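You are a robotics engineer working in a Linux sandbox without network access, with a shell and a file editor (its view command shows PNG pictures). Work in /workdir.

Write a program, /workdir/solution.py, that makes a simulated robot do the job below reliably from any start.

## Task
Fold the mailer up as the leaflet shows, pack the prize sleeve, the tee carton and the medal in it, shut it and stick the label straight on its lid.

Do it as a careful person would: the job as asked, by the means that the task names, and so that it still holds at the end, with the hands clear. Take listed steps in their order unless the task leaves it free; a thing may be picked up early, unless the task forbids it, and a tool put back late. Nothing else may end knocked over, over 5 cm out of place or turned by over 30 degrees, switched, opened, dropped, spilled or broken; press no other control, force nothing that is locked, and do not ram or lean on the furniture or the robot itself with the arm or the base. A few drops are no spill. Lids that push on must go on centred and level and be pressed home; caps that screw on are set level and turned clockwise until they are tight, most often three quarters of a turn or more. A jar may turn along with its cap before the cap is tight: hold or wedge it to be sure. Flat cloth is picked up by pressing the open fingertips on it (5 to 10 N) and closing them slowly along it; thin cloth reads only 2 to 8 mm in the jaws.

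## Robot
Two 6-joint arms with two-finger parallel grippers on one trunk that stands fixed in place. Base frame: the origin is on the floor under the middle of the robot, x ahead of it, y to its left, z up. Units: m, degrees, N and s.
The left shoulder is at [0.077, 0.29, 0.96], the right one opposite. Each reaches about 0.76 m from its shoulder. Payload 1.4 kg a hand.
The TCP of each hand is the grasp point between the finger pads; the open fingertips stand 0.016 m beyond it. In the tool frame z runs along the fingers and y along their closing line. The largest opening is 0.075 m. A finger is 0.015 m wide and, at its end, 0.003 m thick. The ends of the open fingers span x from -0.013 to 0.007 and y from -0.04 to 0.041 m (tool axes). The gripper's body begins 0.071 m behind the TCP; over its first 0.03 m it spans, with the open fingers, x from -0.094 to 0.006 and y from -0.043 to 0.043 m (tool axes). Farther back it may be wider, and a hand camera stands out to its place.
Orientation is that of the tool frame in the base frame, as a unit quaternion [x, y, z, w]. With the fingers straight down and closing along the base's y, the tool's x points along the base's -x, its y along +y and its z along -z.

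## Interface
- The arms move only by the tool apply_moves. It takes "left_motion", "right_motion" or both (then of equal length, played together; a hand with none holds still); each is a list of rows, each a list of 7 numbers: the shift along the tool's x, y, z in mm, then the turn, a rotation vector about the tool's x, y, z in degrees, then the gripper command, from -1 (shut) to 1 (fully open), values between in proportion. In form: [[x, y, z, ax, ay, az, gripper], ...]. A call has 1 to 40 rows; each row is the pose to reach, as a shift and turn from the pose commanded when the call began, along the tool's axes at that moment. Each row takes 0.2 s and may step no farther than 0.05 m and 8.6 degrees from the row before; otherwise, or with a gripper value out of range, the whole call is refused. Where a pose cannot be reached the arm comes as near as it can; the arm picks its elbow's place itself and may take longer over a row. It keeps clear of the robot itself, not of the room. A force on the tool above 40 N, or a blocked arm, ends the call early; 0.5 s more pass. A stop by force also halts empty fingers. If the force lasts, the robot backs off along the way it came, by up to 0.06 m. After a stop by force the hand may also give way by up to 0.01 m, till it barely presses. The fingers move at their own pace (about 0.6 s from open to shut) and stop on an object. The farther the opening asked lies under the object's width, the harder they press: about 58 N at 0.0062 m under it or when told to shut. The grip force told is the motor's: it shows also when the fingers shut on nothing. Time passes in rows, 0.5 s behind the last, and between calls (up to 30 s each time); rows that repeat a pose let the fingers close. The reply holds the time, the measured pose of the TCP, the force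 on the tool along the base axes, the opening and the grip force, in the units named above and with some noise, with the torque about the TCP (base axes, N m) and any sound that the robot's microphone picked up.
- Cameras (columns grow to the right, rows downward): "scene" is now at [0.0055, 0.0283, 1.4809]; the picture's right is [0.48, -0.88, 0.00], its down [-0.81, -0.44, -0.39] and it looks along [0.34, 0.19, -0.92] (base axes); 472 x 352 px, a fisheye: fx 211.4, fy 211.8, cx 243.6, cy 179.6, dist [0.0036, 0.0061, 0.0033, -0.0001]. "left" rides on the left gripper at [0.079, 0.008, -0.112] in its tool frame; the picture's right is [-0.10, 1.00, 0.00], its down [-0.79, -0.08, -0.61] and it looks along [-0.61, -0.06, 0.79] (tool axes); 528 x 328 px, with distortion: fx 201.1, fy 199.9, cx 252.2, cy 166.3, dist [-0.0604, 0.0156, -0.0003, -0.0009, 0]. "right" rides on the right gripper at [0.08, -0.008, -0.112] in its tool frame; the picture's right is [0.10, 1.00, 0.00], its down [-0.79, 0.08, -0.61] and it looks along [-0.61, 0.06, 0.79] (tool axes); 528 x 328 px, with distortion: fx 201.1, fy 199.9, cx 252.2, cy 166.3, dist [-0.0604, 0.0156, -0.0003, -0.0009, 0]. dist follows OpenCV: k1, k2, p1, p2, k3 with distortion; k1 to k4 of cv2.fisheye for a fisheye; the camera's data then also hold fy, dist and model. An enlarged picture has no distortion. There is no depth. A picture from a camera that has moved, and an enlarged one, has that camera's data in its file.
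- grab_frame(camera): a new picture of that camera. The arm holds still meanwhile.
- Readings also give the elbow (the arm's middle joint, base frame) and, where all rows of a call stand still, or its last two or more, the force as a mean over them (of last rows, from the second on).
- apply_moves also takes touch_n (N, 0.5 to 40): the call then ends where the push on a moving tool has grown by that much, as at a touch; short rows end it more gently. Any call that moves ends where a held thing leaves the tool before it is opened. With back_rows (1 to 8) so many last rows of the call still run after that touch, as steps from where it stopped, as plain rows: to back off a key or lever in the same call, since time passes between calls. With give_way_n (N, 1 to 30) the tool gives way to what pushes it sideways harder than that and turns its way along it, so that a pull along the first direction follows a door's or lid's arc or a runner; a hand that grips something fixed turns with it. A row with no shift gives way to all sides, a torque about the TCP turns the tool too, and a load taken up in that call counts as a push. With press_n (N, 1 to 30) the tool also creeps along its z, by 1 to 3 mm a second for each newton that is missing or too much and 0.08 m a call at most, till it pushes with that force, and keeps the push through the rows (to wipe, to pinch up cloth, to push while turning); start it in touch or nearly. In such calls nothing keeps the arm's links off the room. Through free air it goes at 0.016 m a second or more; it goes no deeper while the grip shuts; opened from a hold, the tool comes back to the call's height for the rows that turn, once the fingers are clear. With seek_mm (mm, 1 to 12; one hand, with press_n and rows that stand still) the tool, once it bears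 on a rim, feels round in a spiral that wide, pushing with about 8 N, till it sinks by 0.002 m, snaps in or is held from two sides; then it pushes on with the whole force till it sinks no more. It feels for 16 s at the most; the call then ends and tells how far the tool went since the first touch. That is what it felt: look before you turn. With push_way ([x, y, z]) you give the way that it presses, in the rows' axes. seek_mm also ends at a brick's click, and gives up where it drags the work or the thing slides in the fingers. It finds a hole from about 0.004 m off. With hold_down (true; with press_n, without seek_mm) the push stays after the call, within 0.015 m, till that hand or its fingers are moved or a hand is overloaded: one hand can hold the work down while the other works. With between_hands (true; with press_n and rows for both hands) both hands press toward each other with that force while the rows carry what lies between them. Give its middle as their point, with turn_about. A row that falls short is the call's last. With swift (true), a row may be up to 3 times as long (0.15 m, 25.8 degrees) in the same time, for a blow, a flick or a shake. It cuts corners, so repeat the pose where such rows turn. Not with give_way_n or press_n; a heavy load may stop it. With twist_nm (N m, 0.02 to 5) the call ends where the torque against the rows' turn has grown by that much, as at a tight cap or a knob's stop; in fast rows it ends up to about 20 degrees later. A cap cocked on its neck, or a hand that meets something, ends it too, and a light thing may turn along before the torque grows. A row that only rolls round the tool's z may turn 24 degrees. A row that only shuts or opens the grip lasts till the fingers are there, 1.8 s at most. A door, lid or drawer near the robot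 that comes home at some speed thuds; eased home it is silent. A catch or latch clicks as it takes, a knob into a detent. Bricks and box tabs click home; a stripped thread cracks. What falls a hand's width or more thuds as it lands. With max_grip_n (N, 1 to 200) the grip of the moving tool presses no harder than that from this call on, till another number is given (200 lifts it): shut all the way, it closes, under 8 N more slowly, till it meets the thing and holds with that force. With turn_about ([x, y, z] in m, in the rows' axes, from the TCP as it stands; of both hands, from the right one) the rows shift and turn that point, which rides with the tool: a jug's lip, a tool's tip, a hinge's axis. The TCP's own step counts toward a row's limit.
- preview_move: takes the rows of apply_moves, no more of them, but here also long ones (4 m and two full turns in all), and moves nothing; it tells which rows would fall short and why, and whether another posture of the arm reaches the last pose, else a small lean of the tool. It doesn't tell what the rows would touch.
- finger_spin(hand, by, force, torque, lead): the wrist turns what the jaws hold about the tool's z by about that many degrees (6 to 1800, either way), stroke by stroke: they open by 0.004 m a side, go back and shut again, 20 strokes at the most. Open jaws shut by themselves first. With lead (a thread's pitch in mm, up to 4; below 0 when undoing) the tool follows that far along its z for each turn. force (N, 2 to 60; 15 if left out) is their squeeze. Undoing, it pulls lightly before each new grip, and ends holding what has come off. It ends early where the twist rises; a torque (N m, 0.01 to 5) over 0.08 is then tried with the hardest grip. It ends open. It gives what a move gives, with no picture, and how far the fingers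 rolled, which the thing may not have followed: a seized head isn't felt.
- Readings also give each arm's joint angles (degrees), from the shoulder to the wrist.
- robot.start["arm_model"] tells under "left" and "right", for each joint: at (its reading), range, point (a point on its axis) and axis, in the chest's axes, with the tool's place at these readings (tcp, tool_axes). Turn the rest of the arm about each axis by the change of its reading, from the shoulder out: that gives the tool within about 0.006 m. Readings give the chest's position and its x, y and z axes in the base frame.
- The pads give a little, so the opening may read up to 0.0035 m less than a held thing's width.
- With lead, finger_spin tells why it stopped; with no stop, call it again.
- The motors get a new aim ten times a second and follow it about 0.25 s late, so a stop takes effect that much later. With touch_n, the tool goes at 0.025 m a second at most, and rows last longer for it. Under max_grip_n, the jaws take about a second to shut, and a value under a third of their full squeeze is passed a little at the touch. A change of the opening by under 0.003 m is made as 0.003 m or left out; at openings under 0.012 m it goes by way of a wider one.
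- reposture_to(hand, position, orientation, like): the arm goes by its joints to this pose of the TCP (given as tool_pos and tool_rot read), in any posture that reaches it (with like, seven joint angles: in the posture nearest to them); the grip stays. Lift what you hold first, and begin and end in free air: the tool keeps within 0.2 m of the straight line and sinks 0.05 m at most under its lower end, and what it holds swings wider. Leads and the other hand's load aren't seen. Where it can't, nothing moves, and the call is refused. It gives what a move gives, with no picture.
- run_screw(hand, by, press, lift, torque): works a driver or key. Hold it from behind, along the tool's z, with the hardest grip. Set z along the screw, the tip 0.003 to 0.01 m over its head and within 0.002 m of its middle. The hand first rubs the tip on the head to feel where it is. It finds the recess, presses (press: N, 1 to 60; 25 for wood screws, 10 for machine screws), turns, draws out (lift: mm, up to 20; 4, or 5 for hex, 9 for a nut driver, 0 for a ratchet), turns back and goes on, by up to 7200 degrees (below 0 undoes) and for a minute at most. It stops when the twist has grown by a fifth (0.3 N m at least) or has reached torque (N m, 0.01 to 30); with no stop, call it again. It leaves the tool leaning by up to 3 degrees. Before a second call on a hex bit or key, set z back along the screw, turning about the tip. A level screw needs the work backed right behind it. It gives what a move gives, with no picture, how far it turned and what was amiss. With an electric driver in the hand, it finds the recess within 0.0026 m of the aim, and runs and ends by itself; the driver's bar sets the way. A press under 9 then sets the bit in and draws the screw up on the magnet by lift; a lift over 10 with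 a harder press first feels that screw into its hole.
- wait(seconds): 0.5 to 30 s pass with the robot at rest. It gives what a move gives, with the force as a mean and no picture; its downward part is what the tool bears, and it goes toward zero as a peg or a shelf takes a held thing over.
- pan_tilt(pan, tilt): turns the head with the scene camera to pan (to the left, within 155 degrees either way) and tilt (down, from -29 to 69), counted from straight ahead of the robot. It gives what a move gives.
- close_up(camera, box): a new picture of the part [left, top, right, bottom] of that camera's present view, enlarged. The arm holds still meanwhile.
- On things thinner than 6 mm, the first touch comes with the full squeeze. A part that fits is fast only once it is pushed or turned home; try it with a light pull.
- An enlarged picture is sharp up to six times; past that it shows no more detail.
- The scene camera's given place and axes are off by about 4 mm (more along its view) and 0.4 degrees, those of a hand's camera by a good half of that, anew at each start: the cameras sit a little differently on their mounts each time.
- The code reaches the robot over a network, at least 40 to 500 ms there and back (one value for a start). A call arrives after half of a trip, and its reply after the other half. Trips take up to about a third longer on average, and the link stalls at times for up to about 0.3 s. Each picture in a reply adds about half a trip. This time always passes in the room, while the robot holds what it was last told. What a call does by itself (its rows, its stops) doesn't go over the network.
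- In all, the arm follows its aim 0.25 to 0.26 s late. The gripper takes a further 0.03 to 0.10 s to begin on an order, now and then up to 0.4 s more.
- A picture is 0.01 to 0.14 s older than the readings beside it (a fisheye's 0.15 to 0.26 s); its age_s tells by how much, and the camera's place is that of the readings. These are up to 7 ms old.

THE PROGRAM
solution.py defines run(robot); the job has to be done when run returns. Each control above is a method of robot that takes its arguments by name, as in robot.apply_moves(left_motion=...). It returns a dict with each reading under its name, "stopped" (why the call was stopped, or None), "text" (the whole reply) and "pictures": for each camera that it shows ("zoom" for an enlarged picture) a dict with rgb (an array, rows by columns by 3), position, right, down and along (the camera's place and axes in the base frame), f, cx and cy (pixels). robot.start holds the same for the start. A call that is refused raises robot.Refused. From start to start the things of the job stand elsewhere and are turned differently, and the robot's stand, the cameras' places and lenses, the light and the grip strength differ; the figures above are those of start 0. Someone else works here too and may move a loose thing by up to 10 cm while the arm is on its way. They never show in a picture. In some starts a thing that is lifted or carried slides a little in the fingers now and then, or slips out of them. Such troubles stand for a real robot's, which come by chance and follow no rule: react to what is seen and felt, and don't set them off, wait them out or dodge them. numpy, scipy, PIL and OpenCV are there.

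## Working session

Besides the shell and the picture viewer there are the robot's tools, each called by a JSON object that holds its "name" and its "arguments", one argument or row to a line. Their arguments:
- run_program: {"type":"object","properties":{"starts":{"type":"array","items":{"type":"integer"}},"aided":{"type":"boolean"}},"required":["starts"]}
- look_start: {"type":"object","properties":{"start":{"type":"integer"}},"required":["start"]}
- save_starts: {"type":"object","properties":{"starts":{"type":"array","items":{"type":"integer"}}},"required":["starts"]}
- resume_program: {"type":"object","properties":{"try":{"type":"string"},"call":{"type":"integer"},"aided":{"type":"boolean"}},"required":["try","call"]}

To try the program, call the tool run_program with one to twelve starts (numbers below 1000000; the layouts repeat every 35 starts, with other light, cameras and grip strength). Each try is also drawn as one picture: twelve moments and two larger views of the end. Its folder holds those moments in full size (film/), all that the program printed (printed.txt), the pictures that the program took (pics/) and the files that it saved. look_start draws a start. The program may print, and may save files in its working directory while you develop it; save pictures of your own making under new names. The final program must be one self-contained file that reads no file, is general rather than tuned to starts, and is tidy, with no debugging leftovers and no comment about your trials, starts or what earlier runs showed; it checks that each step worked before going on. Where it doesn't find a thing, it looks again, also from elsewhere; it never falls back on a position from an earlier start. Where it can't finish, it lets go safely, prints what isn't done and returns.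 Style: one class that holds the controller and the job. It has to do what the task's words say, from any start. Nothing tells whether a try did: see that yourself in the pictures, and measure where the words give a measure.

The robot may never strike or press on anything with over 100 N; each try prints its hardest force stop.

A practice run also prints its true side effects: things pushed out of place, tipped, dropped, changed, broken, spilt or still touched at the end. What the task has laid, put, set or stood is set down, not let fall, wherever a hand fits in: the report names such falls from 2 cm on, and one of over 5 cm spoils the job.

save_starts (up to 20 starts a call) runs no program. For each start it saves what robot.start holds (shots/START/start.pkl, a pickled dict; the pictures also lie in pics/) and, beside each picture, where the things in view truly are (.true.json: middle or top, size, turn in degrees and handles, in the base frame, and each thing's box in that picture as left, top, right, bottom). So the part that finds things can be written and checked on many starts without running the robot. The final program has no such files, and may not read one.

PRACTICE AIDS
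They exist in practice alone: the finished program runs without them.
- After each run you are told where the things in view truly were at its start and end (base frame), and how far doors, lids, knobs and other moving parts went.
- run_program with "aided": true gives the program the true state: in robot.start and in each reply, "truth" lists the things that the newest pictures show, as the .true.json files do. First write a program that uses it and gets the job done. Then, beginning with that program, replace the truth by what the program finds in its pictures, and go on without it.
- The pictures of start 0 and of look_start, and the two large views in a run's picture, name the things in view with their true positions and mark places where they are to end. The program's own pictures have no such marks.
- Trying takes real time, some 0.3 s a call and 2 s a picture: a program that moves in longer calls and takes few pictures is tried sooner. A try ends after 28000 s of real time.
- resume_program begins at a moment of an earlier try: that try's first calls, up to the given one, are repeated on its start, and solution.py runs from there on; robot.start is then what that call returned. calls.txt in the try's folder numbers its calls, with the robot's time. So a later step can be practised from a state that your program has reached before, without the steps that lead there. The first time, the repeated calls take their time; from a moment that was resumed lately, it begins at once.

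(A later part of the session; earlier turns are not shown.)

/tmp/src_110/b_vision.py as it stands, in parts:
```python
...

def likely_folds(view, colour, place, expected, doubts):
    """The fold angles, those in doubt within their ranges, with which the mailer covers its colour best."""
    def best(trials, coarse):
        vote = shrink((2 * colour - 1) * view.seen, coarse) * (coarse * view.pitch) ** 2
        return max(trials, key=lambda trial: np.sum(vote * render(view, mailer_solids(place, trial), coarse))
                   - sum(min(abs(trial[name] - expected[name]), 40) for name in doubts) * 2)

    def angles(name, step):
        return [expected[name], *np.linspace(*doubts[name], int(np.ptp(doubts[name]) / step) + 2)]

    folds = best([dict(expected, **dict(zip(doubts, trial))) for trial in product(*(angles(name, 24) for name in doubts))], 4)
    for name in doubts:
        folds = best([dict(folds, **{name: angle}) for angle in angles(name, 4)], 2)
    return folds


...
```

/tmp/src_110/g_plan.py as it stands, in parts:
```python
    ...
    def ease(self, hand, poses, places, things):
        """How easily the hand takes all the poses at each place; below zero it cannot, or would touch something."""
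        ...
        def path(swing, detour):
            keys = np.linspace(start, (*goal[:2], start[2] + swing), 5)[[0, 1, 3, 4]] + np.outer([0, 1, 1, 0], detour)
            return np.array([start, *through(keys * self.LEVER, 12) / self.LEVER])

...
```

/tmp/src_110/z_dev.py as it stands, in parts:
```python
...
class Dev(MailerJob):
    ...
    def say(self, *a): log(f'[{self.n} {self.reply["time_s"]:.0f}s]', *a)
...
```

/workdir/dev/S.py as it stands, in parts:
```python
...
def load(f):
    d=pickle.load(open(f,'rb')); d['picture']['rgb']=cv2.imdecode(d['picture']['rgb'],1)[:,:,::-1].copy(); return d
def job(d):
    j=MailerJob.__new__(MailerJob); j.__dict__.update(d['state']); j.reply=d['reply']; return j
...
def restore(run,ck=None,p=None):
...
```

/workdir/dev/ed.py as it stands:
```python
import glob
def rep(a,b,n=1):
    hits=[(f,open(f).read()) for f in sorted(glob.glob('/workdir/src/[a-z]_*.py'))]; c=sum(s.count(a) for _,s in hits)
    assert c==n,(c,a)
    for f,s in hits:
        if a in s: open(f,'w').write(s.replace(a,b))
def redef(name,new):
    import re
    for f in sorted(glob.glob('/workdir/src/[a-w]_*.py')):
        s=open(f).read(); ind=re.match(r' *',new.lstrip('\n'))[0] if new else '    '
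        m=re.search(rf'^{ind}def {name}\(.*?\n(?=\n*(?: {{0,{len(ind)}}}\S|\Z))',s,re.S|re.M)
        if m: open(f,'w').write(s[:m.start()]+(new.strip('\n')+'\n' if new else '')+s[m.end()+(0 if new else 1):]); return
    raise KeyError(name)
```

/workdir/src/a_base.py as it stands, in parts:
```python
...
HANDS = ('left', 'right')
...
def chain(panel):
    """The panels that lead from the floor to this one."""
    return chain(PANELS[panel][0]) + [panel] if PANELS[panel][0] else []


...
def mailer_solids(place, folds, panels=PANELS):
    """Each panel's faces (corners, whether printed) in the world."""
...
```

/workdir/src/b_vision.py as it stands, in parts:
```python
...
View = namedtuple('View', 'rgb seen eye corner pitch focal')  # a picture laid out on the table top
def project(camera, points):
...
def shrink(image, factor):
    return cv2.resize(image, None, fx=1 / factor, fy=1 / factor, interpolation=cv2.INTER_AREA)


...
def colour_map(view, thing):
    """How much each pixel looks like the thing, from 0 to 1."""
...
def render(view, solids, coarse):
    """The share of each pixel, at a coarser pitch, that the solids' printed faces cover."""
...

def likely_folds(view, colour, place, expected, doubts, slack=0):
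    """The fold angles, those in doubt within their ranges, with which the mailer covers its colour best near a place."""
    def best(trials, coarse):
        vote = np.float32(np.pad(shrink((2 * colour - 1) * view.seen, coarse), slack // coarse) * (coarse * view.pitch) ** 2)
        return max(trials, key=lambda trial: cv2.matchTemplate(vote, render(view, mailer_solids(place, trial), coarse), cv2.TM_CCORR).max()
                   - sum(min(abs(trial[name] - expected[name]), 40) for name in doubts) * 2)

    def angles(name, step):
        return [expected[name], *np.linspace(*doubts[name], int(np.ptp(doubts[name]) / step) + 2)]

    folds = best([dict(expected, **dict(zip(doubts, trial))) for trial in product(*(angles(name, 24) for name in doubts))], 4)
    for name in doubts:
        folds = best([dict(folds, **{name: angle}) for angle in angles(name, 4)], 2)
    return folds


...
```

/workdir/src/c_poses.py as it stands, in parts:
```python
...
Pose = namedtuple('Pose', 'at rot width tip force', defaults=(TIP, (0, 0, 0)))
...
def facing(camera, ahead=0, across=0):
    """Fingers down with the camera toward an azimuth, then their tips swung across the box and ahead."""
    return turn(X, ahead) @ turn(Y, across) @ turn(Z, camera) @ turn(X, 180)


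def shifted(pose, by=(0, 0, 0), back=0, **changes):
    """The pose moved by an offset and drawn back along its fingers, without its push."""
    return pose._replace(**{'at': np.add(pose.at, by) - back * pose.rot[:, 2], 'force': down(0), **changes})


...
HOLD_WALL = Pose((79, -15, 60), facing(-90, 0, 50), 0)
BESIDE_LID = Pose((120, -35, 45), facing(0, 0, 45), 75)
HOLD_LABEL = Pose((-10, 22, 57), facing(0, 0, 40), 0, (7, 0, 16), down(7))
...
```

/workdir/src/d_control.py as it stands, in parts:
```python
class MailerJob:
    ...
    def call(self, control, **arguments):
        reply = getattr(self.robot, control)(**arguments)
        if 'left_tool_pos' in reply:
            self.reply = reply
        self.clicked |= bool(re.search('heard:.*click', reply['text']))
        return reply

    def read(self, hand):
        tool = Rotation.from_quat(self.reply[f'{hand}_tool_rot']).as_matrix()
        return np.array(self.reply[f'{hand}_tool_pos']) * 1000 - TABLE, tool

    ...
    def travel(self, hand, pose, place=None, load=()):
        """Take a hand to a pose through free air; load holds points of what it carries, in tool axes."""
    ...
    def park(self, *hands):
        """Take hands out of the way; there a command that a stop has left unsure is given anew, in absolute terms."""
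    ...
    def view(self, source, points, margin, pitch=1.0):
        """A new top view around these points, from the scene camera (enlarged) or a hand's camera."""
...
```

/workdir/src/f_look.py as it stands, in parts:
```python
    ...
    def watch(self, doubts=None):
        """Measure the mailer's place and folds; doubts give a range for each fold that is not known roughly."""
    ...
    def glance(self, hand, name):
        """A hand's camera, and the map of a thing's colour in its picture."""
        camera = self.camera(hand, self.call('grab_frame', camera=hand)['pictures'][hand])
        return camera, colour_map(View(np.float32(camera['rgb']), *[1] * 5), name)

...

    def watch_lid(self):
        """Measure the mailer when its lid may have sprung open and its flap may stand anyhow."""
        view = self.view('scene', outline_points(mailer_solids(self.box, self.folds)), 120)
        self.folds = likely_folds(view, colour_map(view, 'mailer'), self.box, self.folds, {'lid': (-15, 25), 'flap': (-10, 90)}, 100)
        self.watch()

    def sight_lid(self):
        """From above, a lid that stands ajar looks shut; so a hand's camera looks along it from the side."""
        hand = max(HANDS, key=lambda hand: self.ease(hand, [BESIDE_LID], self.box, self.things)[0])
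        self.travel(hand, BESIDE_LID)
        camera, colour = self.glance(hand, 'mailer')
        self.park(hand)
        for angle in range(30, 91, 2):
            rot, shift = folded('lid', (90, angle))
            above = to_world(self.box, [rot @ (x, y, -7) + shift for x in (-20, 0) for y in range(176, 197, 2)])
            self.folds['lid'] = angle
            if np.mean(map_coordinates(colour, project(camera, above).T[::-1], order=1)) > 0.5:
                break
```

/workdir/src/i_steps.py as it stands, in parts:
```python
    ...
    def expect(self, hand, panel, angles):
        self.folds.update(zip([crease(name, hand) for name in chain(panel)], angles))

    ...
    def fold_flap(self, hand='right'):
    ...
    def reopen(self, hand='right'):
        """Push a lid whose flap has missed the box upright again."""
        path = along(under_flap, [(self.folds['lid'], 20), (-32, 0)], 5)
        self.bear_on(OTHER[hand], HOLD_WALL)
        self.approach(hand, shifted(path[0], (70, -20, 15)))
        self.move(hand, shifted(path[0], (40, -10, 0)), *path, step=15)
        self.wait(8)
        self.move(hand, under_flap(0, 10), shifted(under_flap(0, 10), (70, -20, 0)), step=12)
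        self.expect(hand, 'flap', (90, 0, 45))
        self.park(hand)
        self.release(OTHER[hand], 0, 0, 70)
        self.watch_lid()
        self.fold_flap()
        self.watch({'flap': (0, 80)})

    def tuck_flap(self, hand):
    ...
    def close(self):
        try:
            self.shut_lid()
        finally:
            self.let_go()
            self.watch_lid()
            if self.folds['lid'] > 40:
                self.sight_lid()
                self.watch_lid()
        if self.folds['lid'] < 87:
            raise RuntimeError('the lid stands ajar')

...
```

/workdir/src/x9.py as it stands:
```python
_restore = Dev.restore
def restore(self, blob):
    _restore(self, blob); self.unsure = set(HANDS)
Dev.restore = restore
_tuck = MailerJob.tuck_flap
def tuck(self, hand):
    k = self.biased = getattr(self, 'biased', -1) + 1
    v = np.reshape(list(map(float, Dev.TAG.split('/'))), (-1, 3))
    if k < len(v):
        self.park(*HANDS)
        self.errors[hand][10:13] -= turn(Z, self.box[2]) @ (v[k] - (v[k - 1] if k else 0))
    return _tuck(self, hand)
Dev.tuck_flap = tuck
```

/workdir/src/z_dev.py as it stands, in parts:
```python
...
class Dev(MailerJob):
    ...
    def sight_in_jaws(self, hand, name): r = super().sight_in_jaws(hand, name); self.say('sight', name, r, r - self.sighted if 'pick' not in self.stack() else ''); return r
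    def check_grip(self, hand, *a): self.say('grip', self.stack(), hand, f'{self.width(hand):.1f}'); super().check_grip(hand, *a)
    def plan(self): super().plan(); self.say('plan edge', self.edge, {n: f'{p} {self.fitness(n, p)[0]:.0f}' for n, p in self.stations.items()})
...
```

View /tmp/a.png

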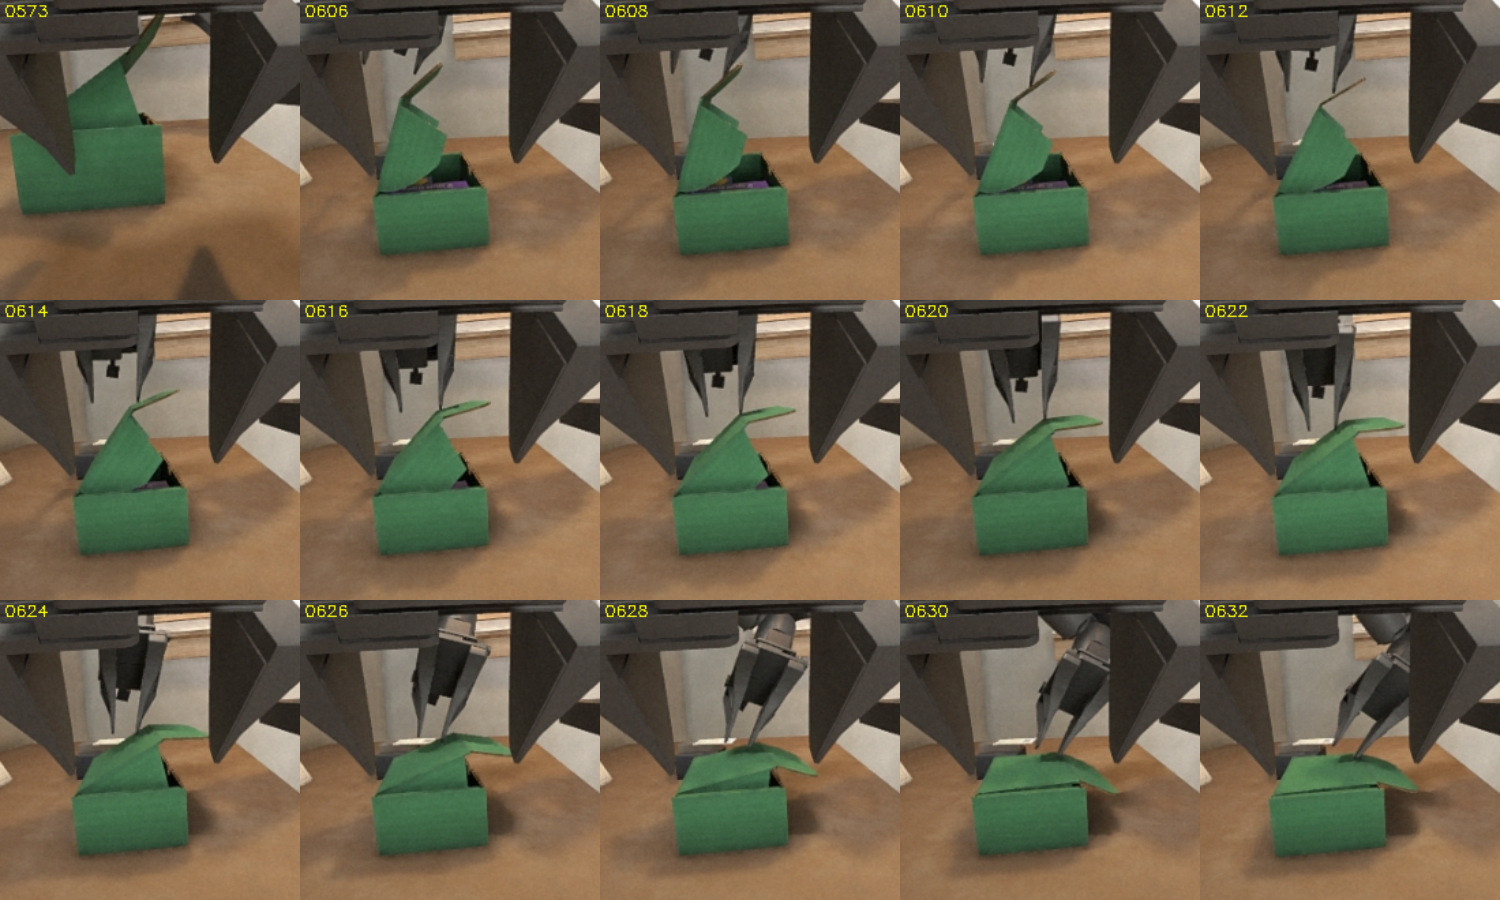

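```bash
cd /workdir; cp -r src /tmp/src_127; python3 - <<'E'
exec(open('dev/ed.py').read())
rep('''def likely_folds(view, colour, place, expected, doubts, slack=0):
    """The fold angles, those in doubt within their ranges, with which the mailer covers its colour best near a place."""
    def best(trials, coarse):
        vote = np.float32(np.pad(shrink((2 * colour - 1) * view.seen, coarse), slack // coarse) * (coarse * view.pitch) ** 2)
        return max(trials, key=lambda trial: cv2.matchTemplate(vote, render(view, mailer_solids(place, trial), coarse), cv2.TM_CCORR).max()
''','''def likely_folds(view, colour, place, expected, doubts):
    """The fold angles, those in doubt within their ranges, with which the mailer covers its colour best."""
    def best(trials, coarse):
        vote = shrink((2 * colour - 1) * view.seen, coarse) * (coarse * view.pitch) ** 2
        return max(trials, key=lambda trial: np.sum(vote * render(view, mailer_solids(place, trial), coarse))
''')
redef('sight_lid','')
redef('watch_lid','''    def watch_lid(self):
        """Measure lid and flap by their outline from the side; from above, a lid that stands ajar looks shut."""
        with suppress(RuntimeError):
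            self.watch({'lid': (0, 90)})
        hand = max(HANDS, key=lambda hand: self.ease(hand, [BESIDE_LID], self.box, self.things)[0])
        self.travel(hand, BESIDE_LID)
        camera, colour = self.glance(hand, 'mailer', [130, 0, 375, 152])
        self.park(hand)

        def cover(angles):
            shape = np.zeros(colour.shape, np.float32)
            for solid in mailer_solids(self.box, dict(self.folds, **dict(zip(chain('flap'), angles)))):
                for face, _ in solid:
                    cv2.fillPoly(shape, [np.int32(project(camera, face))], 1)
            return cv2.matchTemplate(np.pad(np.float32(colour) - 0.5, 60), shape, cv2.TM_CCORR).max()

        _, lid, flap = max(product([90], range(-22, 91, 8), range(-30, 91, 15)), key=cover)
        self.expect(hand, 'flap', max(product([90], range(lid - 6, min(lid + 7, 93), 2), (flap, flap - 6, flap + 6)), key=cover))
        self.watch()
''')
redef('glance','''    def glance(self, hand, name, part=None):
        """A hand's camera, and the map of a thing's colour in its picture or in an enlarged part of it."""
        reply = self.call('close_up', camera=hand, box=part) if part else self.call('grab_frame', camera=hand)
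        camera = self.camera(hand, reply['pictures']['zoom' if part else hand])
        return camera, colour_map(View(np.float32(camera['rgb']), *[1] * 5), name)
''')
rep('''            if self.folds['lid'] > 40:
                self.sight_lid()
                self.watch_lid()
''','')
rep("""        self.fold_flap()
        self.watch({'flap': (0, 80)})
""","""        self.fold_flap()
        self.watch_lid()
""")
rep("BESIDE_LID = Pose((120, -35, 45), facing(0, 0, 45), 75)","BESIDE_LID = Pose((330, 5, 60), facing(0, 0, 24), 75)")
E
cat > /tmp/t.py <<'E'
exec(open('dev/S.py').read())
for f in pickle.load(open('/tmp/lidpics.pkl','rb'))[:24]:
    j=job(load(f)); print([round(float(j.ease(h,[BESIDE_LID],j.box,j.things)[0])) for h in HANDS],end=' ')
E
python3 /tmp/t.py; sed -n '/^def colour_map/,/^def [a-z_]*(/p' src/b_vision.py; python3 - <<'E'
exec(open('/workdir/dev/ed.py').read())
rep("    def check_grip(self, hand, *a): self.say(","""    def glance(self, *a):
        r = super().glance(*a)
        if len(a) > 2: self.say('side truth', [self.truth.get(n, {}).get('now') for n in ('mailer back wall', 'mailer lid', 'mailer tuck flap')])
        return r
    def check_grip(self, hand, *a): self.say(""")
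E
dev/mk x=x9.py from=110_157:552::0/-8/8/0/0/-5 stop=17 tries=3
```

```text
def colour_map(view, thing):
    """How much each pixel looks like the thing, from 0 to 1."""
    red, green, blue = np.moveaxis(cv2.GaussianBlur(view.rgb, (0, 0), 0.6), -1, 0) + 4

    def above(a, b, ratio, softness):
        return np.clip(np.log(a / b / ratio) / softness + 0.5, 0, 1)

    brown = (view.seen > 0) & (red > 1.15 * green) & (green > blue)
    table = [np.median(channel[brown]) if brown.any() else 100 for channel in (red, green, blue)]
    red, green, blue = red / table[0], green / table[1], blue / table[2]
    if thing == 'mailer':
        return above(green, red, 1.38, 0.45) * above(green, blue, 0.7, 0.1)
    if thing == 'table':
        return above(red, blue, 0.8, 0.1) * above(blue, red, 0.7, 0.1) * above(green, blue, 0.8, 0.1)
    if thing == 'sleeve':
        colour = above(blue, green, 1.6, 0.4) * above(red, green, 0.85, 0.1)
    elif thing == 'tee carton':
        colour = above(red, green, 1.3, 0.25) * above(red, blue, 1.3, 0.2)
    elif thing == 'medal':
        gold = above(green, blue, 1.45, 0.3) * above(green, red, 0.8, 0.1) * above(red, green, 0.85, 0.1)
        case = above(blue, red, 1.5, 0.3) * above(blue, green, 1.18, 0.1) * above(green, red, 1.08, 0.1)
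        colour = np.maximum(gold, case * cv2.dilate(gold, disc(view, 25)))
    else:
        bright = min(2.05 if thing == 'label' else 1.6, 220 / table[2])
        colour = above(blue, 1, bright, 0.3) * above(red, 1, 1.15, 0.1) * above(green, red, 0.95, 0.1)
    return cv2.morphologyEx(colour, cv2.MORPH_CLOSE, disc(view, 6))


def render(view, solids, coarse):Traceback (most recent call last):
  File "/tmp/t.py", line 3, in <module>
    j=job(load(f)); print([round(float(j.ease(h,[BESIDE_LID],j.box,j.things)[0])) for h in HANDS],end=' ')
                                       ~~~~~~^^^^^^^^^^^^^^^^^^^^^^^^^^^^^^^
  File "src", line 1135, in ease
  File "src", line 1122, in room
AttributeError: 'MailerJob' object has no attribute 'leaflet'
```

{"name": "resume_program", "arguments": {
  "try": "110_start157",
  "call": 552,
  "aided": true
}}

```text
start 157: the program ran to its end; ended at 1670 s after 94 calls; force stops 0; side effects: none; picture: runs/128_start157/film.png
truly, at the start (base frame, m): mailer middle [0.467, 0.063, 0.741], turned 16.0 degrees; prize sleeve middle [0.584, 0.356, 0.761], turned 58.0 degrees; mailer inside top [0.466, 0.067, 0.743], turned 16.0 degrees; tee carton middle [0.414, 0.441, 0.749], turned -123.0 degrees; medal middle [0.408, -0.268, 0.749], turned 116.0 degrees; label middle [0.508, -0.14, 0.804], turned -90.0 degrees; mailer left lid wing middle [0.335, 0.184, 0.741], turned to 0.0 degrees (shut 90.0, open 0.0); mailer left back ear middle [0.349, 0.107, 0.741], turned to 0.0 degrees (shut 90.0, open 0.0); mailer lid middle [0.424, 0.21, 0.741], turned to -0.0 degrees (shut 90.0, open 0.0); mailer left wall top middle [0.329, 0.022, 0.741], turned to -0.0 degrees (shut 90.0, open 0.0); mailer left inner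 wall middle [0.299, 0.014, 0.741], turned to -0.0 degrees (shut 90.0, open 0.0); mailer left outer wall middle [0.36, 0.031, 0.741], turned to -0.0 degrees (shut 90.0, open 0.0); mailer tuck flap middle [0.404, 0.279, 0.741], turned to -0.0 degrees (shut 90.0, open 0.0); mailer back wall middle [0.445, 0.137, 0.741], turned to -0.0 degrees (shut 90.0, open 0.0); mailer left front ear middle [0.391, -0.039, 0.741], turned to -0.0 degrees (shut 90.0, open 0.0); mailer right lid wing middle [0.513, 0.236, 0.741], turned to 0.0 degrees (shut 90.0, open 0.0)
truly, at the end (base frame, m): mailer middle [0.413, 0.038, 0.741], turned -79.0 degrees; prize sleeve middle [0.408, 0.074, 0.764], turned 11.0 degrees; mailer inside top [0.417, 0.039, 0.743], turned -79.0 degrees; tee carton middle [0.426, 0.015, 0.752], turned -169.0 degrees; medal middle [0.417, 0.019, 0.77], turned -169.0 degrees; label middle [0.508, -0.14, 0.804], turned -90.0 degrees; mailer left wall top middle [0.397, 0.117, 0.798], turned to 94.7 degrees (shut 90.0, open 0.0); mailer left lid wing middle [0.396, 0.109, 0.809], turned to 88.0 degrees (shut 90.0, open 0.0); mailer left front ear middle [0.37, 0.111, 0.769], turned to 89.4 degrees (shut 90.0, open 0.0); mailer left outer wall middle [0.396, 0.12, 0.77], turned to 89.5 degrees (shut 90.0, open 0.0); mailer left inner wall middle [0.398, 0.113, 0.77], turned to 84.5 degrees (shut 90.0, open 0.0); mailer tuck flap middle [0.366, 0.029, 0.869], turned to -5.2 degrees (shut 90.0, open 0.0)
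truly, parts that move: mailer left lid wing turns from 90 (shut) to 0 (open) degrees: 0 at the start, 0 to 88.7 on the way, 88 at the end; mailer left back ear turns from 90 (shut) to 0 (open) degrees: 0 at the start, 0 to 0 on the way, 0 at the end; mailer lid turns from 90 (shut) to 0 (open) degrees: -0 at the start, -0 to 88.4 on the way, 53.9 at the end; mailer left wall top turns from 90 (shut) to 0 (open) degrees: -0 at the start, -0 to 94.8 on the way, 94.7 at the end; mailer left inner wall turns from 90 (shut) to 0 (open) degrees: -0 at the start, -0 to 84.6 on the way, 84.5 at the end; mailer left outer wall turns from 90 (shut) to 0 (open) degrees: -0 at the start, -0 to 89.7 on the way, 89.5 at the end; mailer tuck flap turns from 90 (shut) to 0 (open) degrees: -0 at the start, -36.6 to 54.4 on the way, -5.2 at the end; mailer back wall turns from 90 (shut) to 0 (open) degrees: -0 at the start, -0 to 91.4 on the way, 90.7 at the end
retry 580 shutting the lid : the mailer was not recognised
retry 613 shutting the lid : the mailer was not recognised
retry 646 shutting the lid : the mailer was not recognised
halt at 16
```

```bash
cd /workdir; grep -v "left the tool" runs/128_start157/log.txt | cut -c1-110
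```

```text
[552 1458s] == STEP 16 shutting the lid
[571 1517s] watch [408.4  43.2 -78.9] m0.83 err [-4.6  5.2  0.1] tilt 0 F=91 B=90 L=90 T=90(-5) Lo=88 Ro=89 Lt
[573 1521s] side truth [91.2, 54.4, -5.2]
[580 1527s] watch [408.4  43.2 -78.9] m0.24 err [-4.6  5.2  0.1] tilt 0 F=91 B=90 L=-28 T=-30(-5) Lo=88 Ro=89 
[580 1527s] FAILED shutting the lid : the mailer was not recognised / None ['watch_lid', 'watch', 'watch']
[580 1527s] == STEP 16 shutting the lid
[592 1569s] watch [409.1  43.2 -78.9] m0.63 err [-3.9  5.2  0.1] tilt 0 F=90 B=91 L=45 T=44(-5) Lo=88 Ro=89 Lt
[594 1574s] side truth [90.7, 54.1, -5.2]
[600 1578s] watch [409.1  43.2 -78.9] m0.24 err [-3.9  5.2  0.1] tilt 0 F=90 B=90 L=-28 T=-30(-5) Lo=88 Ro=89 
[605 1578s] watch [409.1  43.2 -78.9] m0.12 err [-3.9  5.2  0.1] tilt 0 F=90 B=90 L=-28 T=-30(-5) Lo=88 Ro=89 
[607 1591s] side truth [90.7, 54.1, -5.2]
[613 1596s] watch [409.1  43.2 -78.9] m0.24 err [-3.9  5.2  0.1] tilt 0 F=90 B=90 L=-28 T=-30(-5) Lo=88 Ro=89 
[613 1596s] FAILED shutting the lid : the mailer was not recognised / the mailer was not recognised ['watch_li
[613 1596s] == STEP 16 shutting the lid
[625 1638s] watch [409.1  43.2 -78.9] m0.64 err [-3.9  5.2  0.1] tilt 0 F=90 B=91 L=46 T=45(-5) Lo=88 Ro=89 Lt
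[627 1643s] side truth [90.7, 53.9, -5.2]
[633 1647s] watch [409.1  43.2 -78.9] m0.23 err [-3.9  5.2  0.1] tilt 0 F=90 B=90 L=-28 T=-30 Lo=88 Ro=89 Lt=8
[638 1647s] watch [409.1  43.2 -78.9] m0.14 err [-3.9  5.2  0.1] tilt 0 F=90 B=90 L=-28 T=-30 Lo=88 Ro=89 Lt=8
[640 1660s] side truth [90.7, 53.9, -5.2]
[646 1664s] watch [409.1  43.2 -78.9] m0.23 err [-3.9  5.2  0.1] tilt 0 F=90 B=90 L=-28 T=-30(-5) Lo=88 Ro=89 
[646 1664s] FAILED shutting the lid : the mailer was not recognised / the mailer was not recognised ['watch_li
[646 1664s] END real 260 cpu 16
```

```bash
cd /workdir; cat > /tmp/t.py <<'E'
exec(open('dev/S.py').read())
d=load('runs/128_start157/p_0573.pkl'); j=job(d); cam=j.camera(d['source'],d['picture']); rgb=cam['rgb']; print(rgb.shape,{k:v for k,v in cam.items() if k!='rgb'})
c=colour_map(View(np.float32(rgb),*[1]*5),'mailer'); o=rgb.copy()
for s in mailer_solids(j.box,dict(j.folds,lid=54,flap=-5)):
    for f,_ in s: cv2.polylines(o,[np.int32(project(cam,f))],True,(255,255,0))
cv2.imwrite('/tmp/a.png',np.hstack([rgb,o,np.dstack([np.uint8(c*255)]*3)])[:,:,::-1])
E
python3 /tmp/t.py
```

```text
(328, 528, 3) {'position': array([0.3, 0.5, 0.9]), 'right': array([1. , 0.1, 0. ]), 'down': array([ 0. , -0.5,  0.9]), 'along': array([ 0.1, -0.9, -0.5]), 'f': 408.4, 'cx': 262.5, 'cy': 357.5, 'age_s': 0.039}
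```

View /tmp/a.png

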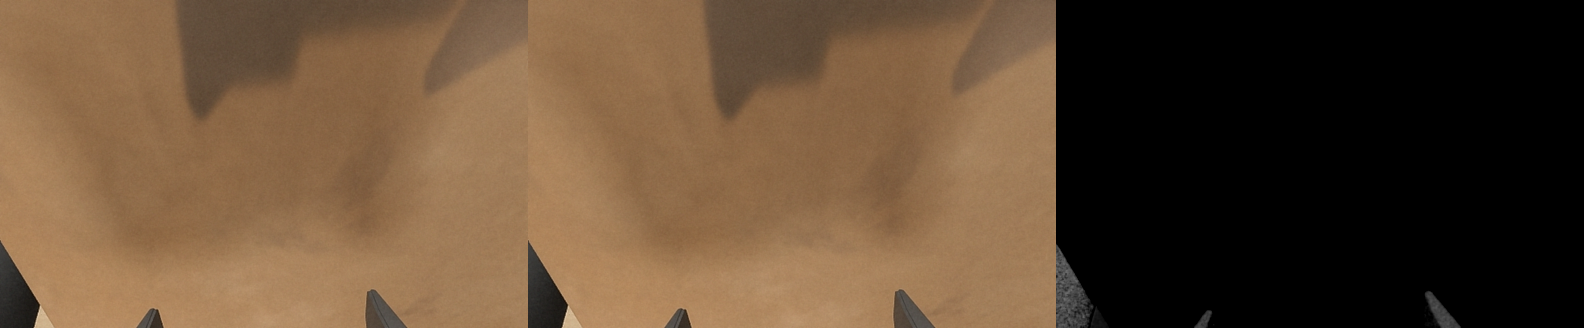

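```bash
cd /workdir; cat > /tmp/t.py <<'E'
exec(open('dev/S.py').read())
js=[restore(os.path.basename(d),9999) for d in sorted(glob.glob('runs/10[6-9]_*')+glob.glob('runs/110_*'))]; js=[j for j in js if j.index>=16]
for P in [Pose((120,-35,45),facing(0,0,45),75),Pose((230,0,110),facing(0,0,55),75),Pose((230,0,125),facing(0,0,48),75),Pose((200,0,140),facing(0,0,45),75),Pose((230,-30,140),facing(0,0,45),75)]:
    print([round(max(float(j.ease(h,[P],j.box,j.things)[0]) for h in HANDS)) for j in js])
E
python3 /tmp/t.py
```

```text
[9, 9, 9, 9, 9, 9, 9, 9, 9, 9, 9, 9, 9, 9, 9, 9, 9, 9, 9, 9, 9, 9, 9, 9, 9, 9, 9, 9, 9, 9, 9, 9, 9, 9, 9, 9, 9, 9]
[9, 9, 9, 9, 9, 9, 9, 9, 9, 9, 9, 9, 9, 9, 9, 9, 9, 9, 9, 9, 9, 9, 9, 9, 9, 9, 9, 9, 9, 9, 9, 9, 9, 9, 9, 9, 9, 9]
[9, 9, 9, 9, 9, 9, 9, 9, 9, 9, 9, 9, 9, 9, 9, 9, 9, 9, 9, 9, 9, 9, 9, 9, 9, 9, 9, 9, 9, 9, 9, 9, 9, 9, 9, 9, 9, 9]
[9, 9, 9, 9, 9, 9, 9, 9, 9, 9, 9, 9, 9, 9, 9, 9, 9, 9, 9, 9, 9, 9, 9, 9, 9, 9, 9, 9, 9, 9, 9, 9, 9, 9, 9, 9, 9, 9]
[9, 9, 9, 9, 9, 9, 9, 9, 9, 9, 9, 9, 9, 9, 9, 9, 9, 9, 9, 9, 9, 9, 9, 9, 9, 9, 9, 9, 9, 9, 9, 9, 9, 9, 9, 9, 9, 9]
```

```bash
cd /workdir; python3 - <<'E'
exec(open('/workdir/dev/ed.py').read())
rep("Pose((330, 5, 60), facing(0, 0, 24), 75)","Pose((230, -5, 95), facing(0, 0, 60), 75)")
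rep("[130, 0, 375, 152]","[110, 55, 395, 232]")
E
dev/mk x=x9.py from=110_157:552::0/-8/8/0/0/-5 stop=17 tries=3
```

```text
(no output)
```

{"name": "resume_program", "arguments": {
  "try": "110_start157",
  "call": 552,
  "aided": true
}}

```text
start 157: the program ran to its end; ended at 1685 s after 89 calls; force stops 0; side effects: none; picture: runs/129_start157/film.png
truly, at the start (base frame, m): mailer middle [0.467, 0.063, 0.741], turned 16.0 degrees; prize sleeve middle [0.584, 0.356, 0.761], turned 58.0 degrees; mailer inside top [0.466, 0.067, 0.743], turned 16.0 degrees; tee carton middle [0.414, 0.441, 0.749], turned -123.0 degrees; medal middle [0.408, -0.268, 0.749], turned 116.0 degrees; label middle [0.508, -0.14, 0.804], turned -90.0 degrees; mailer left lid wing middle [0.335, 0.184, 0.741], turned to 0.0 degrees (shut 90.0, open 0.0); mailer left back ear middle [0.349, 0.107, 0.741], turned to 0.0 degrees (shut 90.0, open 0.0); mailer lid middle [0.424, 0.21, 0.741], turned to -0.0 degrees (shut 90.0, open 0.0); mailer left wall top middle [0.329, 0.022, 0.741], turned to -0.0 degrees (shut 90.0, open 0.0); mailer left inner wall middle [0.299, 0.014, 0.741], turned to -0.0 degrees (shut 90.0, open 0.0); mailer left outer wall middle [0.36, 0.031, 0.741], turned to -0.0 degrees (shut 90.0, open 0.0); mailer tuck flap middle [0.404, 0.279, 0.741], turned to -0.0 degrees (shut 90.0, open 0.0); mailer back wall middle [0.445, 0.137, 0.741], turned to -0.0 degrees (shut 90.0, open 0.0); mailer left front ear middle [0.391, -0.039, 0.741], turned to -0.0 degrees (shut 90.0, open 0.0); mailer right lid wing middle [0.513, 0.236, 0.741], turned to 0.0 degrees (shut 90.0, open 0.0)
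truly, at the end (base frame, m): mailer middle [0.474, 0.055, 0.741], turned -81.0 degrees; prize sleeve middle [0.47, 0.092, 0.764], turned 8.0 degrees; mailer inside top [0.477, 0.056, 0.743], turned -81.0 degrees; tee carton middle [0.486, 0.032, 0.752], turned -172.0 degrees; medal middle [0.476, 0.036, 0.77], turned -171.0 degrees; label middle [0.508, -0.14, 0.804], turned -90.0 degrees; mailer left lid wing middle [0.476, 0.129, 0.837], turned to 87.0 degrees (shut 90.0, open 0.0); mailer left wall top middle [0.461, 0.134, 0.798], turned to 94.7 degrees (shut 90.0, open 0.0); mailer left front ear middle [0.433, 0.13, 0.769], turned to 89.4 degrees (shut 90.0, open 0.0); mailer left outer wall middle [0.461, 0.138, 0.77], turned to 89.5 degrees (shut 90.0, open 0.0); mailer left inner wall middle [0.462, 0.131, 0.77], turned to 84.5 degrees (shut 90.0, open 0.0)
truly, parts that move: mailer left lid wing turns from 90 (shut) to 0 (open) degrees: 0 at the start, 0 to 88.8 on the way, 87 at the end; mailer left back ear turns from 90 (shut) to 0 (open) degrees: 0 at the start, 0 to 0 on the way, 0 at the end; mailer lid turns from 90 (shut) to 0 (open) degrees: -0 at the start, -6.7 to 88.6 on the way, 18.6 at the end; mailer left wall top turns from 90 (shut) to 0 (open) degrees: -0 at the start, -0 to 94.8 on the way, 94.7 at the end; mailer left inner wall turns from 90 (shut) to 0 (open) degrees: -0 at the start, -0 to 84.5 on the way, 84.5 at the end; mailer left outer wall turns from 90 (shut) to 0 (open) degrees: -0 at the start, -0 to 89.6 on the way, 89.5 at the end; mailer tuck flap turns from 90 (shut) to 0 (open) degrees: -0 at the start, -55.6 to 53 on the way, 5.4 at the end; mailer back wall turns from 90 (shut) to 0 (open) degrees: -0 at the start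, -0 to 91.4 on the way, 90.2 at the end
retry 572 shutting the lid : the lid stands ajar
retry 624 shutting the lid : the mailer was not recognised
retry 641 shutting the lid : the mailer was not recognised
halt at 16
```

```bash
cd /workdir; grep -v "left the tool" runs/129_start157/log.txt | cut -c1-110; cat > dev/lid.py <<'E'
exec(open('/workdir/dev/S.py').read())
ims=[]
for f in sorted(sum((glob.glob(f'/workdir/runs/{r}*/p_0[4-9]*.pkl') for r in sys.argv[1:]),[])):
    d=load(f)
    if 'watch_lid>glance' not in d['stack']: continue
    j=job(d); cam=j.camera(d['source'],d['picture']); rgb=cam['rgb']
    c=colour_map(View(np.float32(rgb),*[1]*5),'mailer'); o=np.dstack([np.uint8(c*255)]*3)
    j.watch=j.travel=j.park=lambda *a:0; j.ease=lambda *a:[0]; j.glance=lambda *a:(cam,c); j.watch_lid()
    for s in mailer_solids(j.box,j.folds):
        for g,_ in s: cv2.polylines(o,[np.int32(project(cam,g))],True,(255,0,0))
    im=np.hstack([rgb[::-1,130:-130],o[::-1,130:-130]]).copy(); cv2.putText(im,f"{f[14:-4]} {j.folds['lid']} {j.folds['flap']}",(5,320),0,0.6,(255,255,0),2); ims.append(im)
while len(ims)%3: ims.append(ims[0]*0)
cv2.imwrite('/tmp/a.png',np.vstack([np.hstack(ims[i:i+3]) for i in range(0,len(ims),3)])[:,:,::-1])
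E
python3 dev/lid.py 129
```

```text
[552 1458s] == STEP 16 shutting the lid
[568 1513s] watch [411.5  47.5 -79.3] m0.83 err [-4.5  4.5 -0.3] tilt 0 F=91 B=90 L=90 T=90(-17) Lo=88 Ro=89 L
[570 1518s] side truth [91.0, 54.3, -16.6]
[572 1522s] watch [412.2  47.7 -79.3] m0.79 err [-3.8  4.7 -0.3] tilt 0 F=90 B=91 L=57 T=-24(-17) Lo=88 Ro=89 
[572 1522s] FAILED shutting the lid : the lid stands ajar / None []
[572 1522s] == STEP 16 shutting the lid
[588 1564s] watch [412.2  47.7 -79.3] m0.31 err [-3.8  4.7 -0.3] tilt 0 F=90 B=90 T=45 Lo=88 Ro=89 Lt=80(95) R
[590 1572s] side truth [89.4, 7.7, -16.8]
[592 1576s] watch [412.1  47.6 -79.3] m0.80 err [-3.9  4.6 -0.3] tilt 0 F=90 B=89 L=8 T=-19 Lo=88 Ro=89 Lt=80(
[597 1592s] grip close>shut_lid>reopen>fold_flap>take>clamp>check_grip right 2.1
[603 1616s] watch [469.3  60.1 -81.3] m0.60 err [-4.7  5.1 -0.3] tilt 0 F=90 B=89 L=15 T=50 Lo=88 Ro=89 Lt=79(
[605 1622s] side truth [90.2, 19.1, 5.6]
[611 1627s] watch [469.3  60.1 -81.3] m0.34 err [-4.7  5.1 -0.3] tilt 0 F=90 B=90 L=90 T=90 Lo=88 Ro=89 Lt=79(
[616 1627s] watch [469.3  60.1 -81.3] m0.36 err [-4.7  5.1 -0.3] tilt 0 F=90 B=90 L=90 T=90 Lo=88 Ro=89 Lt=79(
[618 1641s] side truth [90.2, 19.1, 5.6]
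[624 1647s] watch [469.3  60.1 -81.3] m0.21 err [-4.7  5.1 -0.3] tilt 0 F=90 B=90 L=90 T=90 Lo=88 Ro=89 Lt=79(
[624 1647s] FAILED shutting the lid : the mailer was not recognised / the mailer was not recognised ['watch_li
[624 1647s] == STEP 16 shutting the lid
[633 1665s] watch [469.3  60.1 -81.3] m0.25 err [-4.7  5.1 -0.3] tilt 0 F=90 B=90 L=90 T=90 Lo=88 Ro=89 Lt=79(
[635 1674s] side truth [90.2, 18.6, 5.4]
[641 1680s] watch [469.3  60.1 -81.3] m0.27 err [-4.7  5.1 -0.3] tilt 0 F=90 B=90 L=90 T=90 Lo=88 Ro=89 Lt=79(
[641 1680s] FAILED shutting the lid : the mailer was not recognised / the mailer was moved ['watch_lid', 'watc
[641 1680s] END real 286 cpu 17
```

View /tmp/a.png

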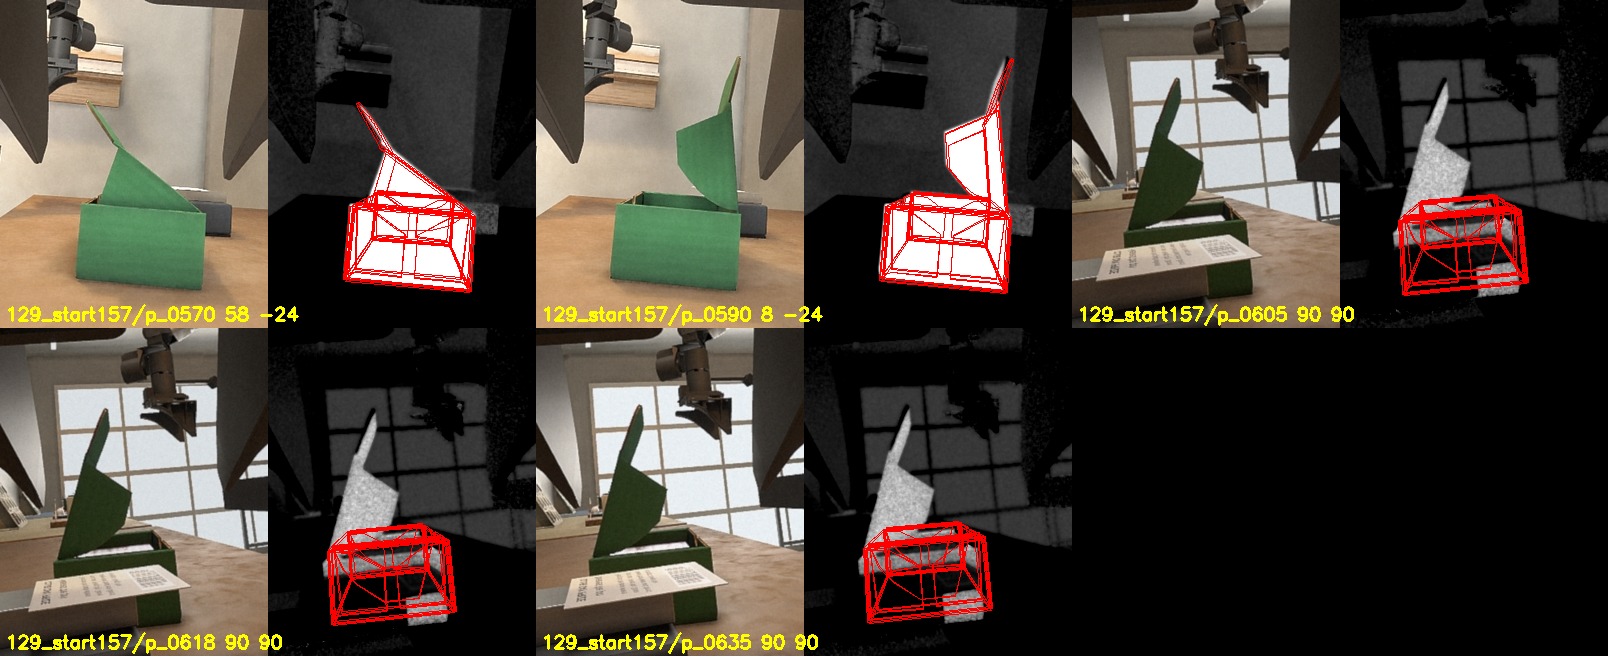

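```bash
cd /workdir; python3 - <<'E'
exec(open('/workdir/dev/ed.py').read())
rep("np.pad(np.float32(colour) - 0.5, 60)","np.pad(np.float32(colour) - 0.45, [(4, 4), (40, 40)])")
rep("self.ease(hand, [BESIDE_LID], self.box","self.ease(hand, [BESIDE_LID, shifted(BESIDE_LID, (-110, 0, -30))], self.box")
E
python3 dev/lid.py 129; dev/mk
```

```text
(no output)
```

View /tmp/a.png

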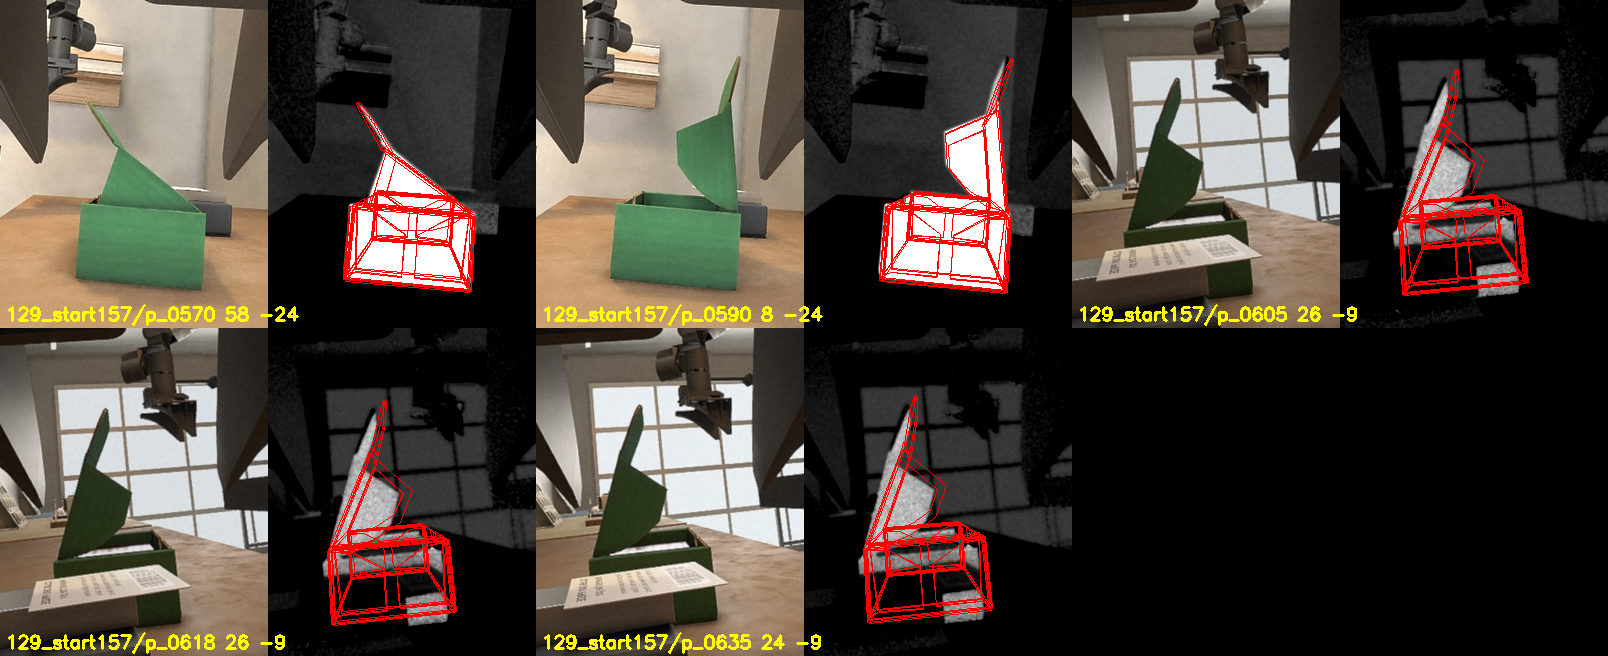

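```bash
cd /workdir; sed -i 's/\[(4, 4), (40, 40)\]/[(14, 14), (40, 40)]/' src/f_look.py; python3 dev/lid.py 129; dev/mk; cp -r src /tmp/src_130
```

```text
(no output)
```

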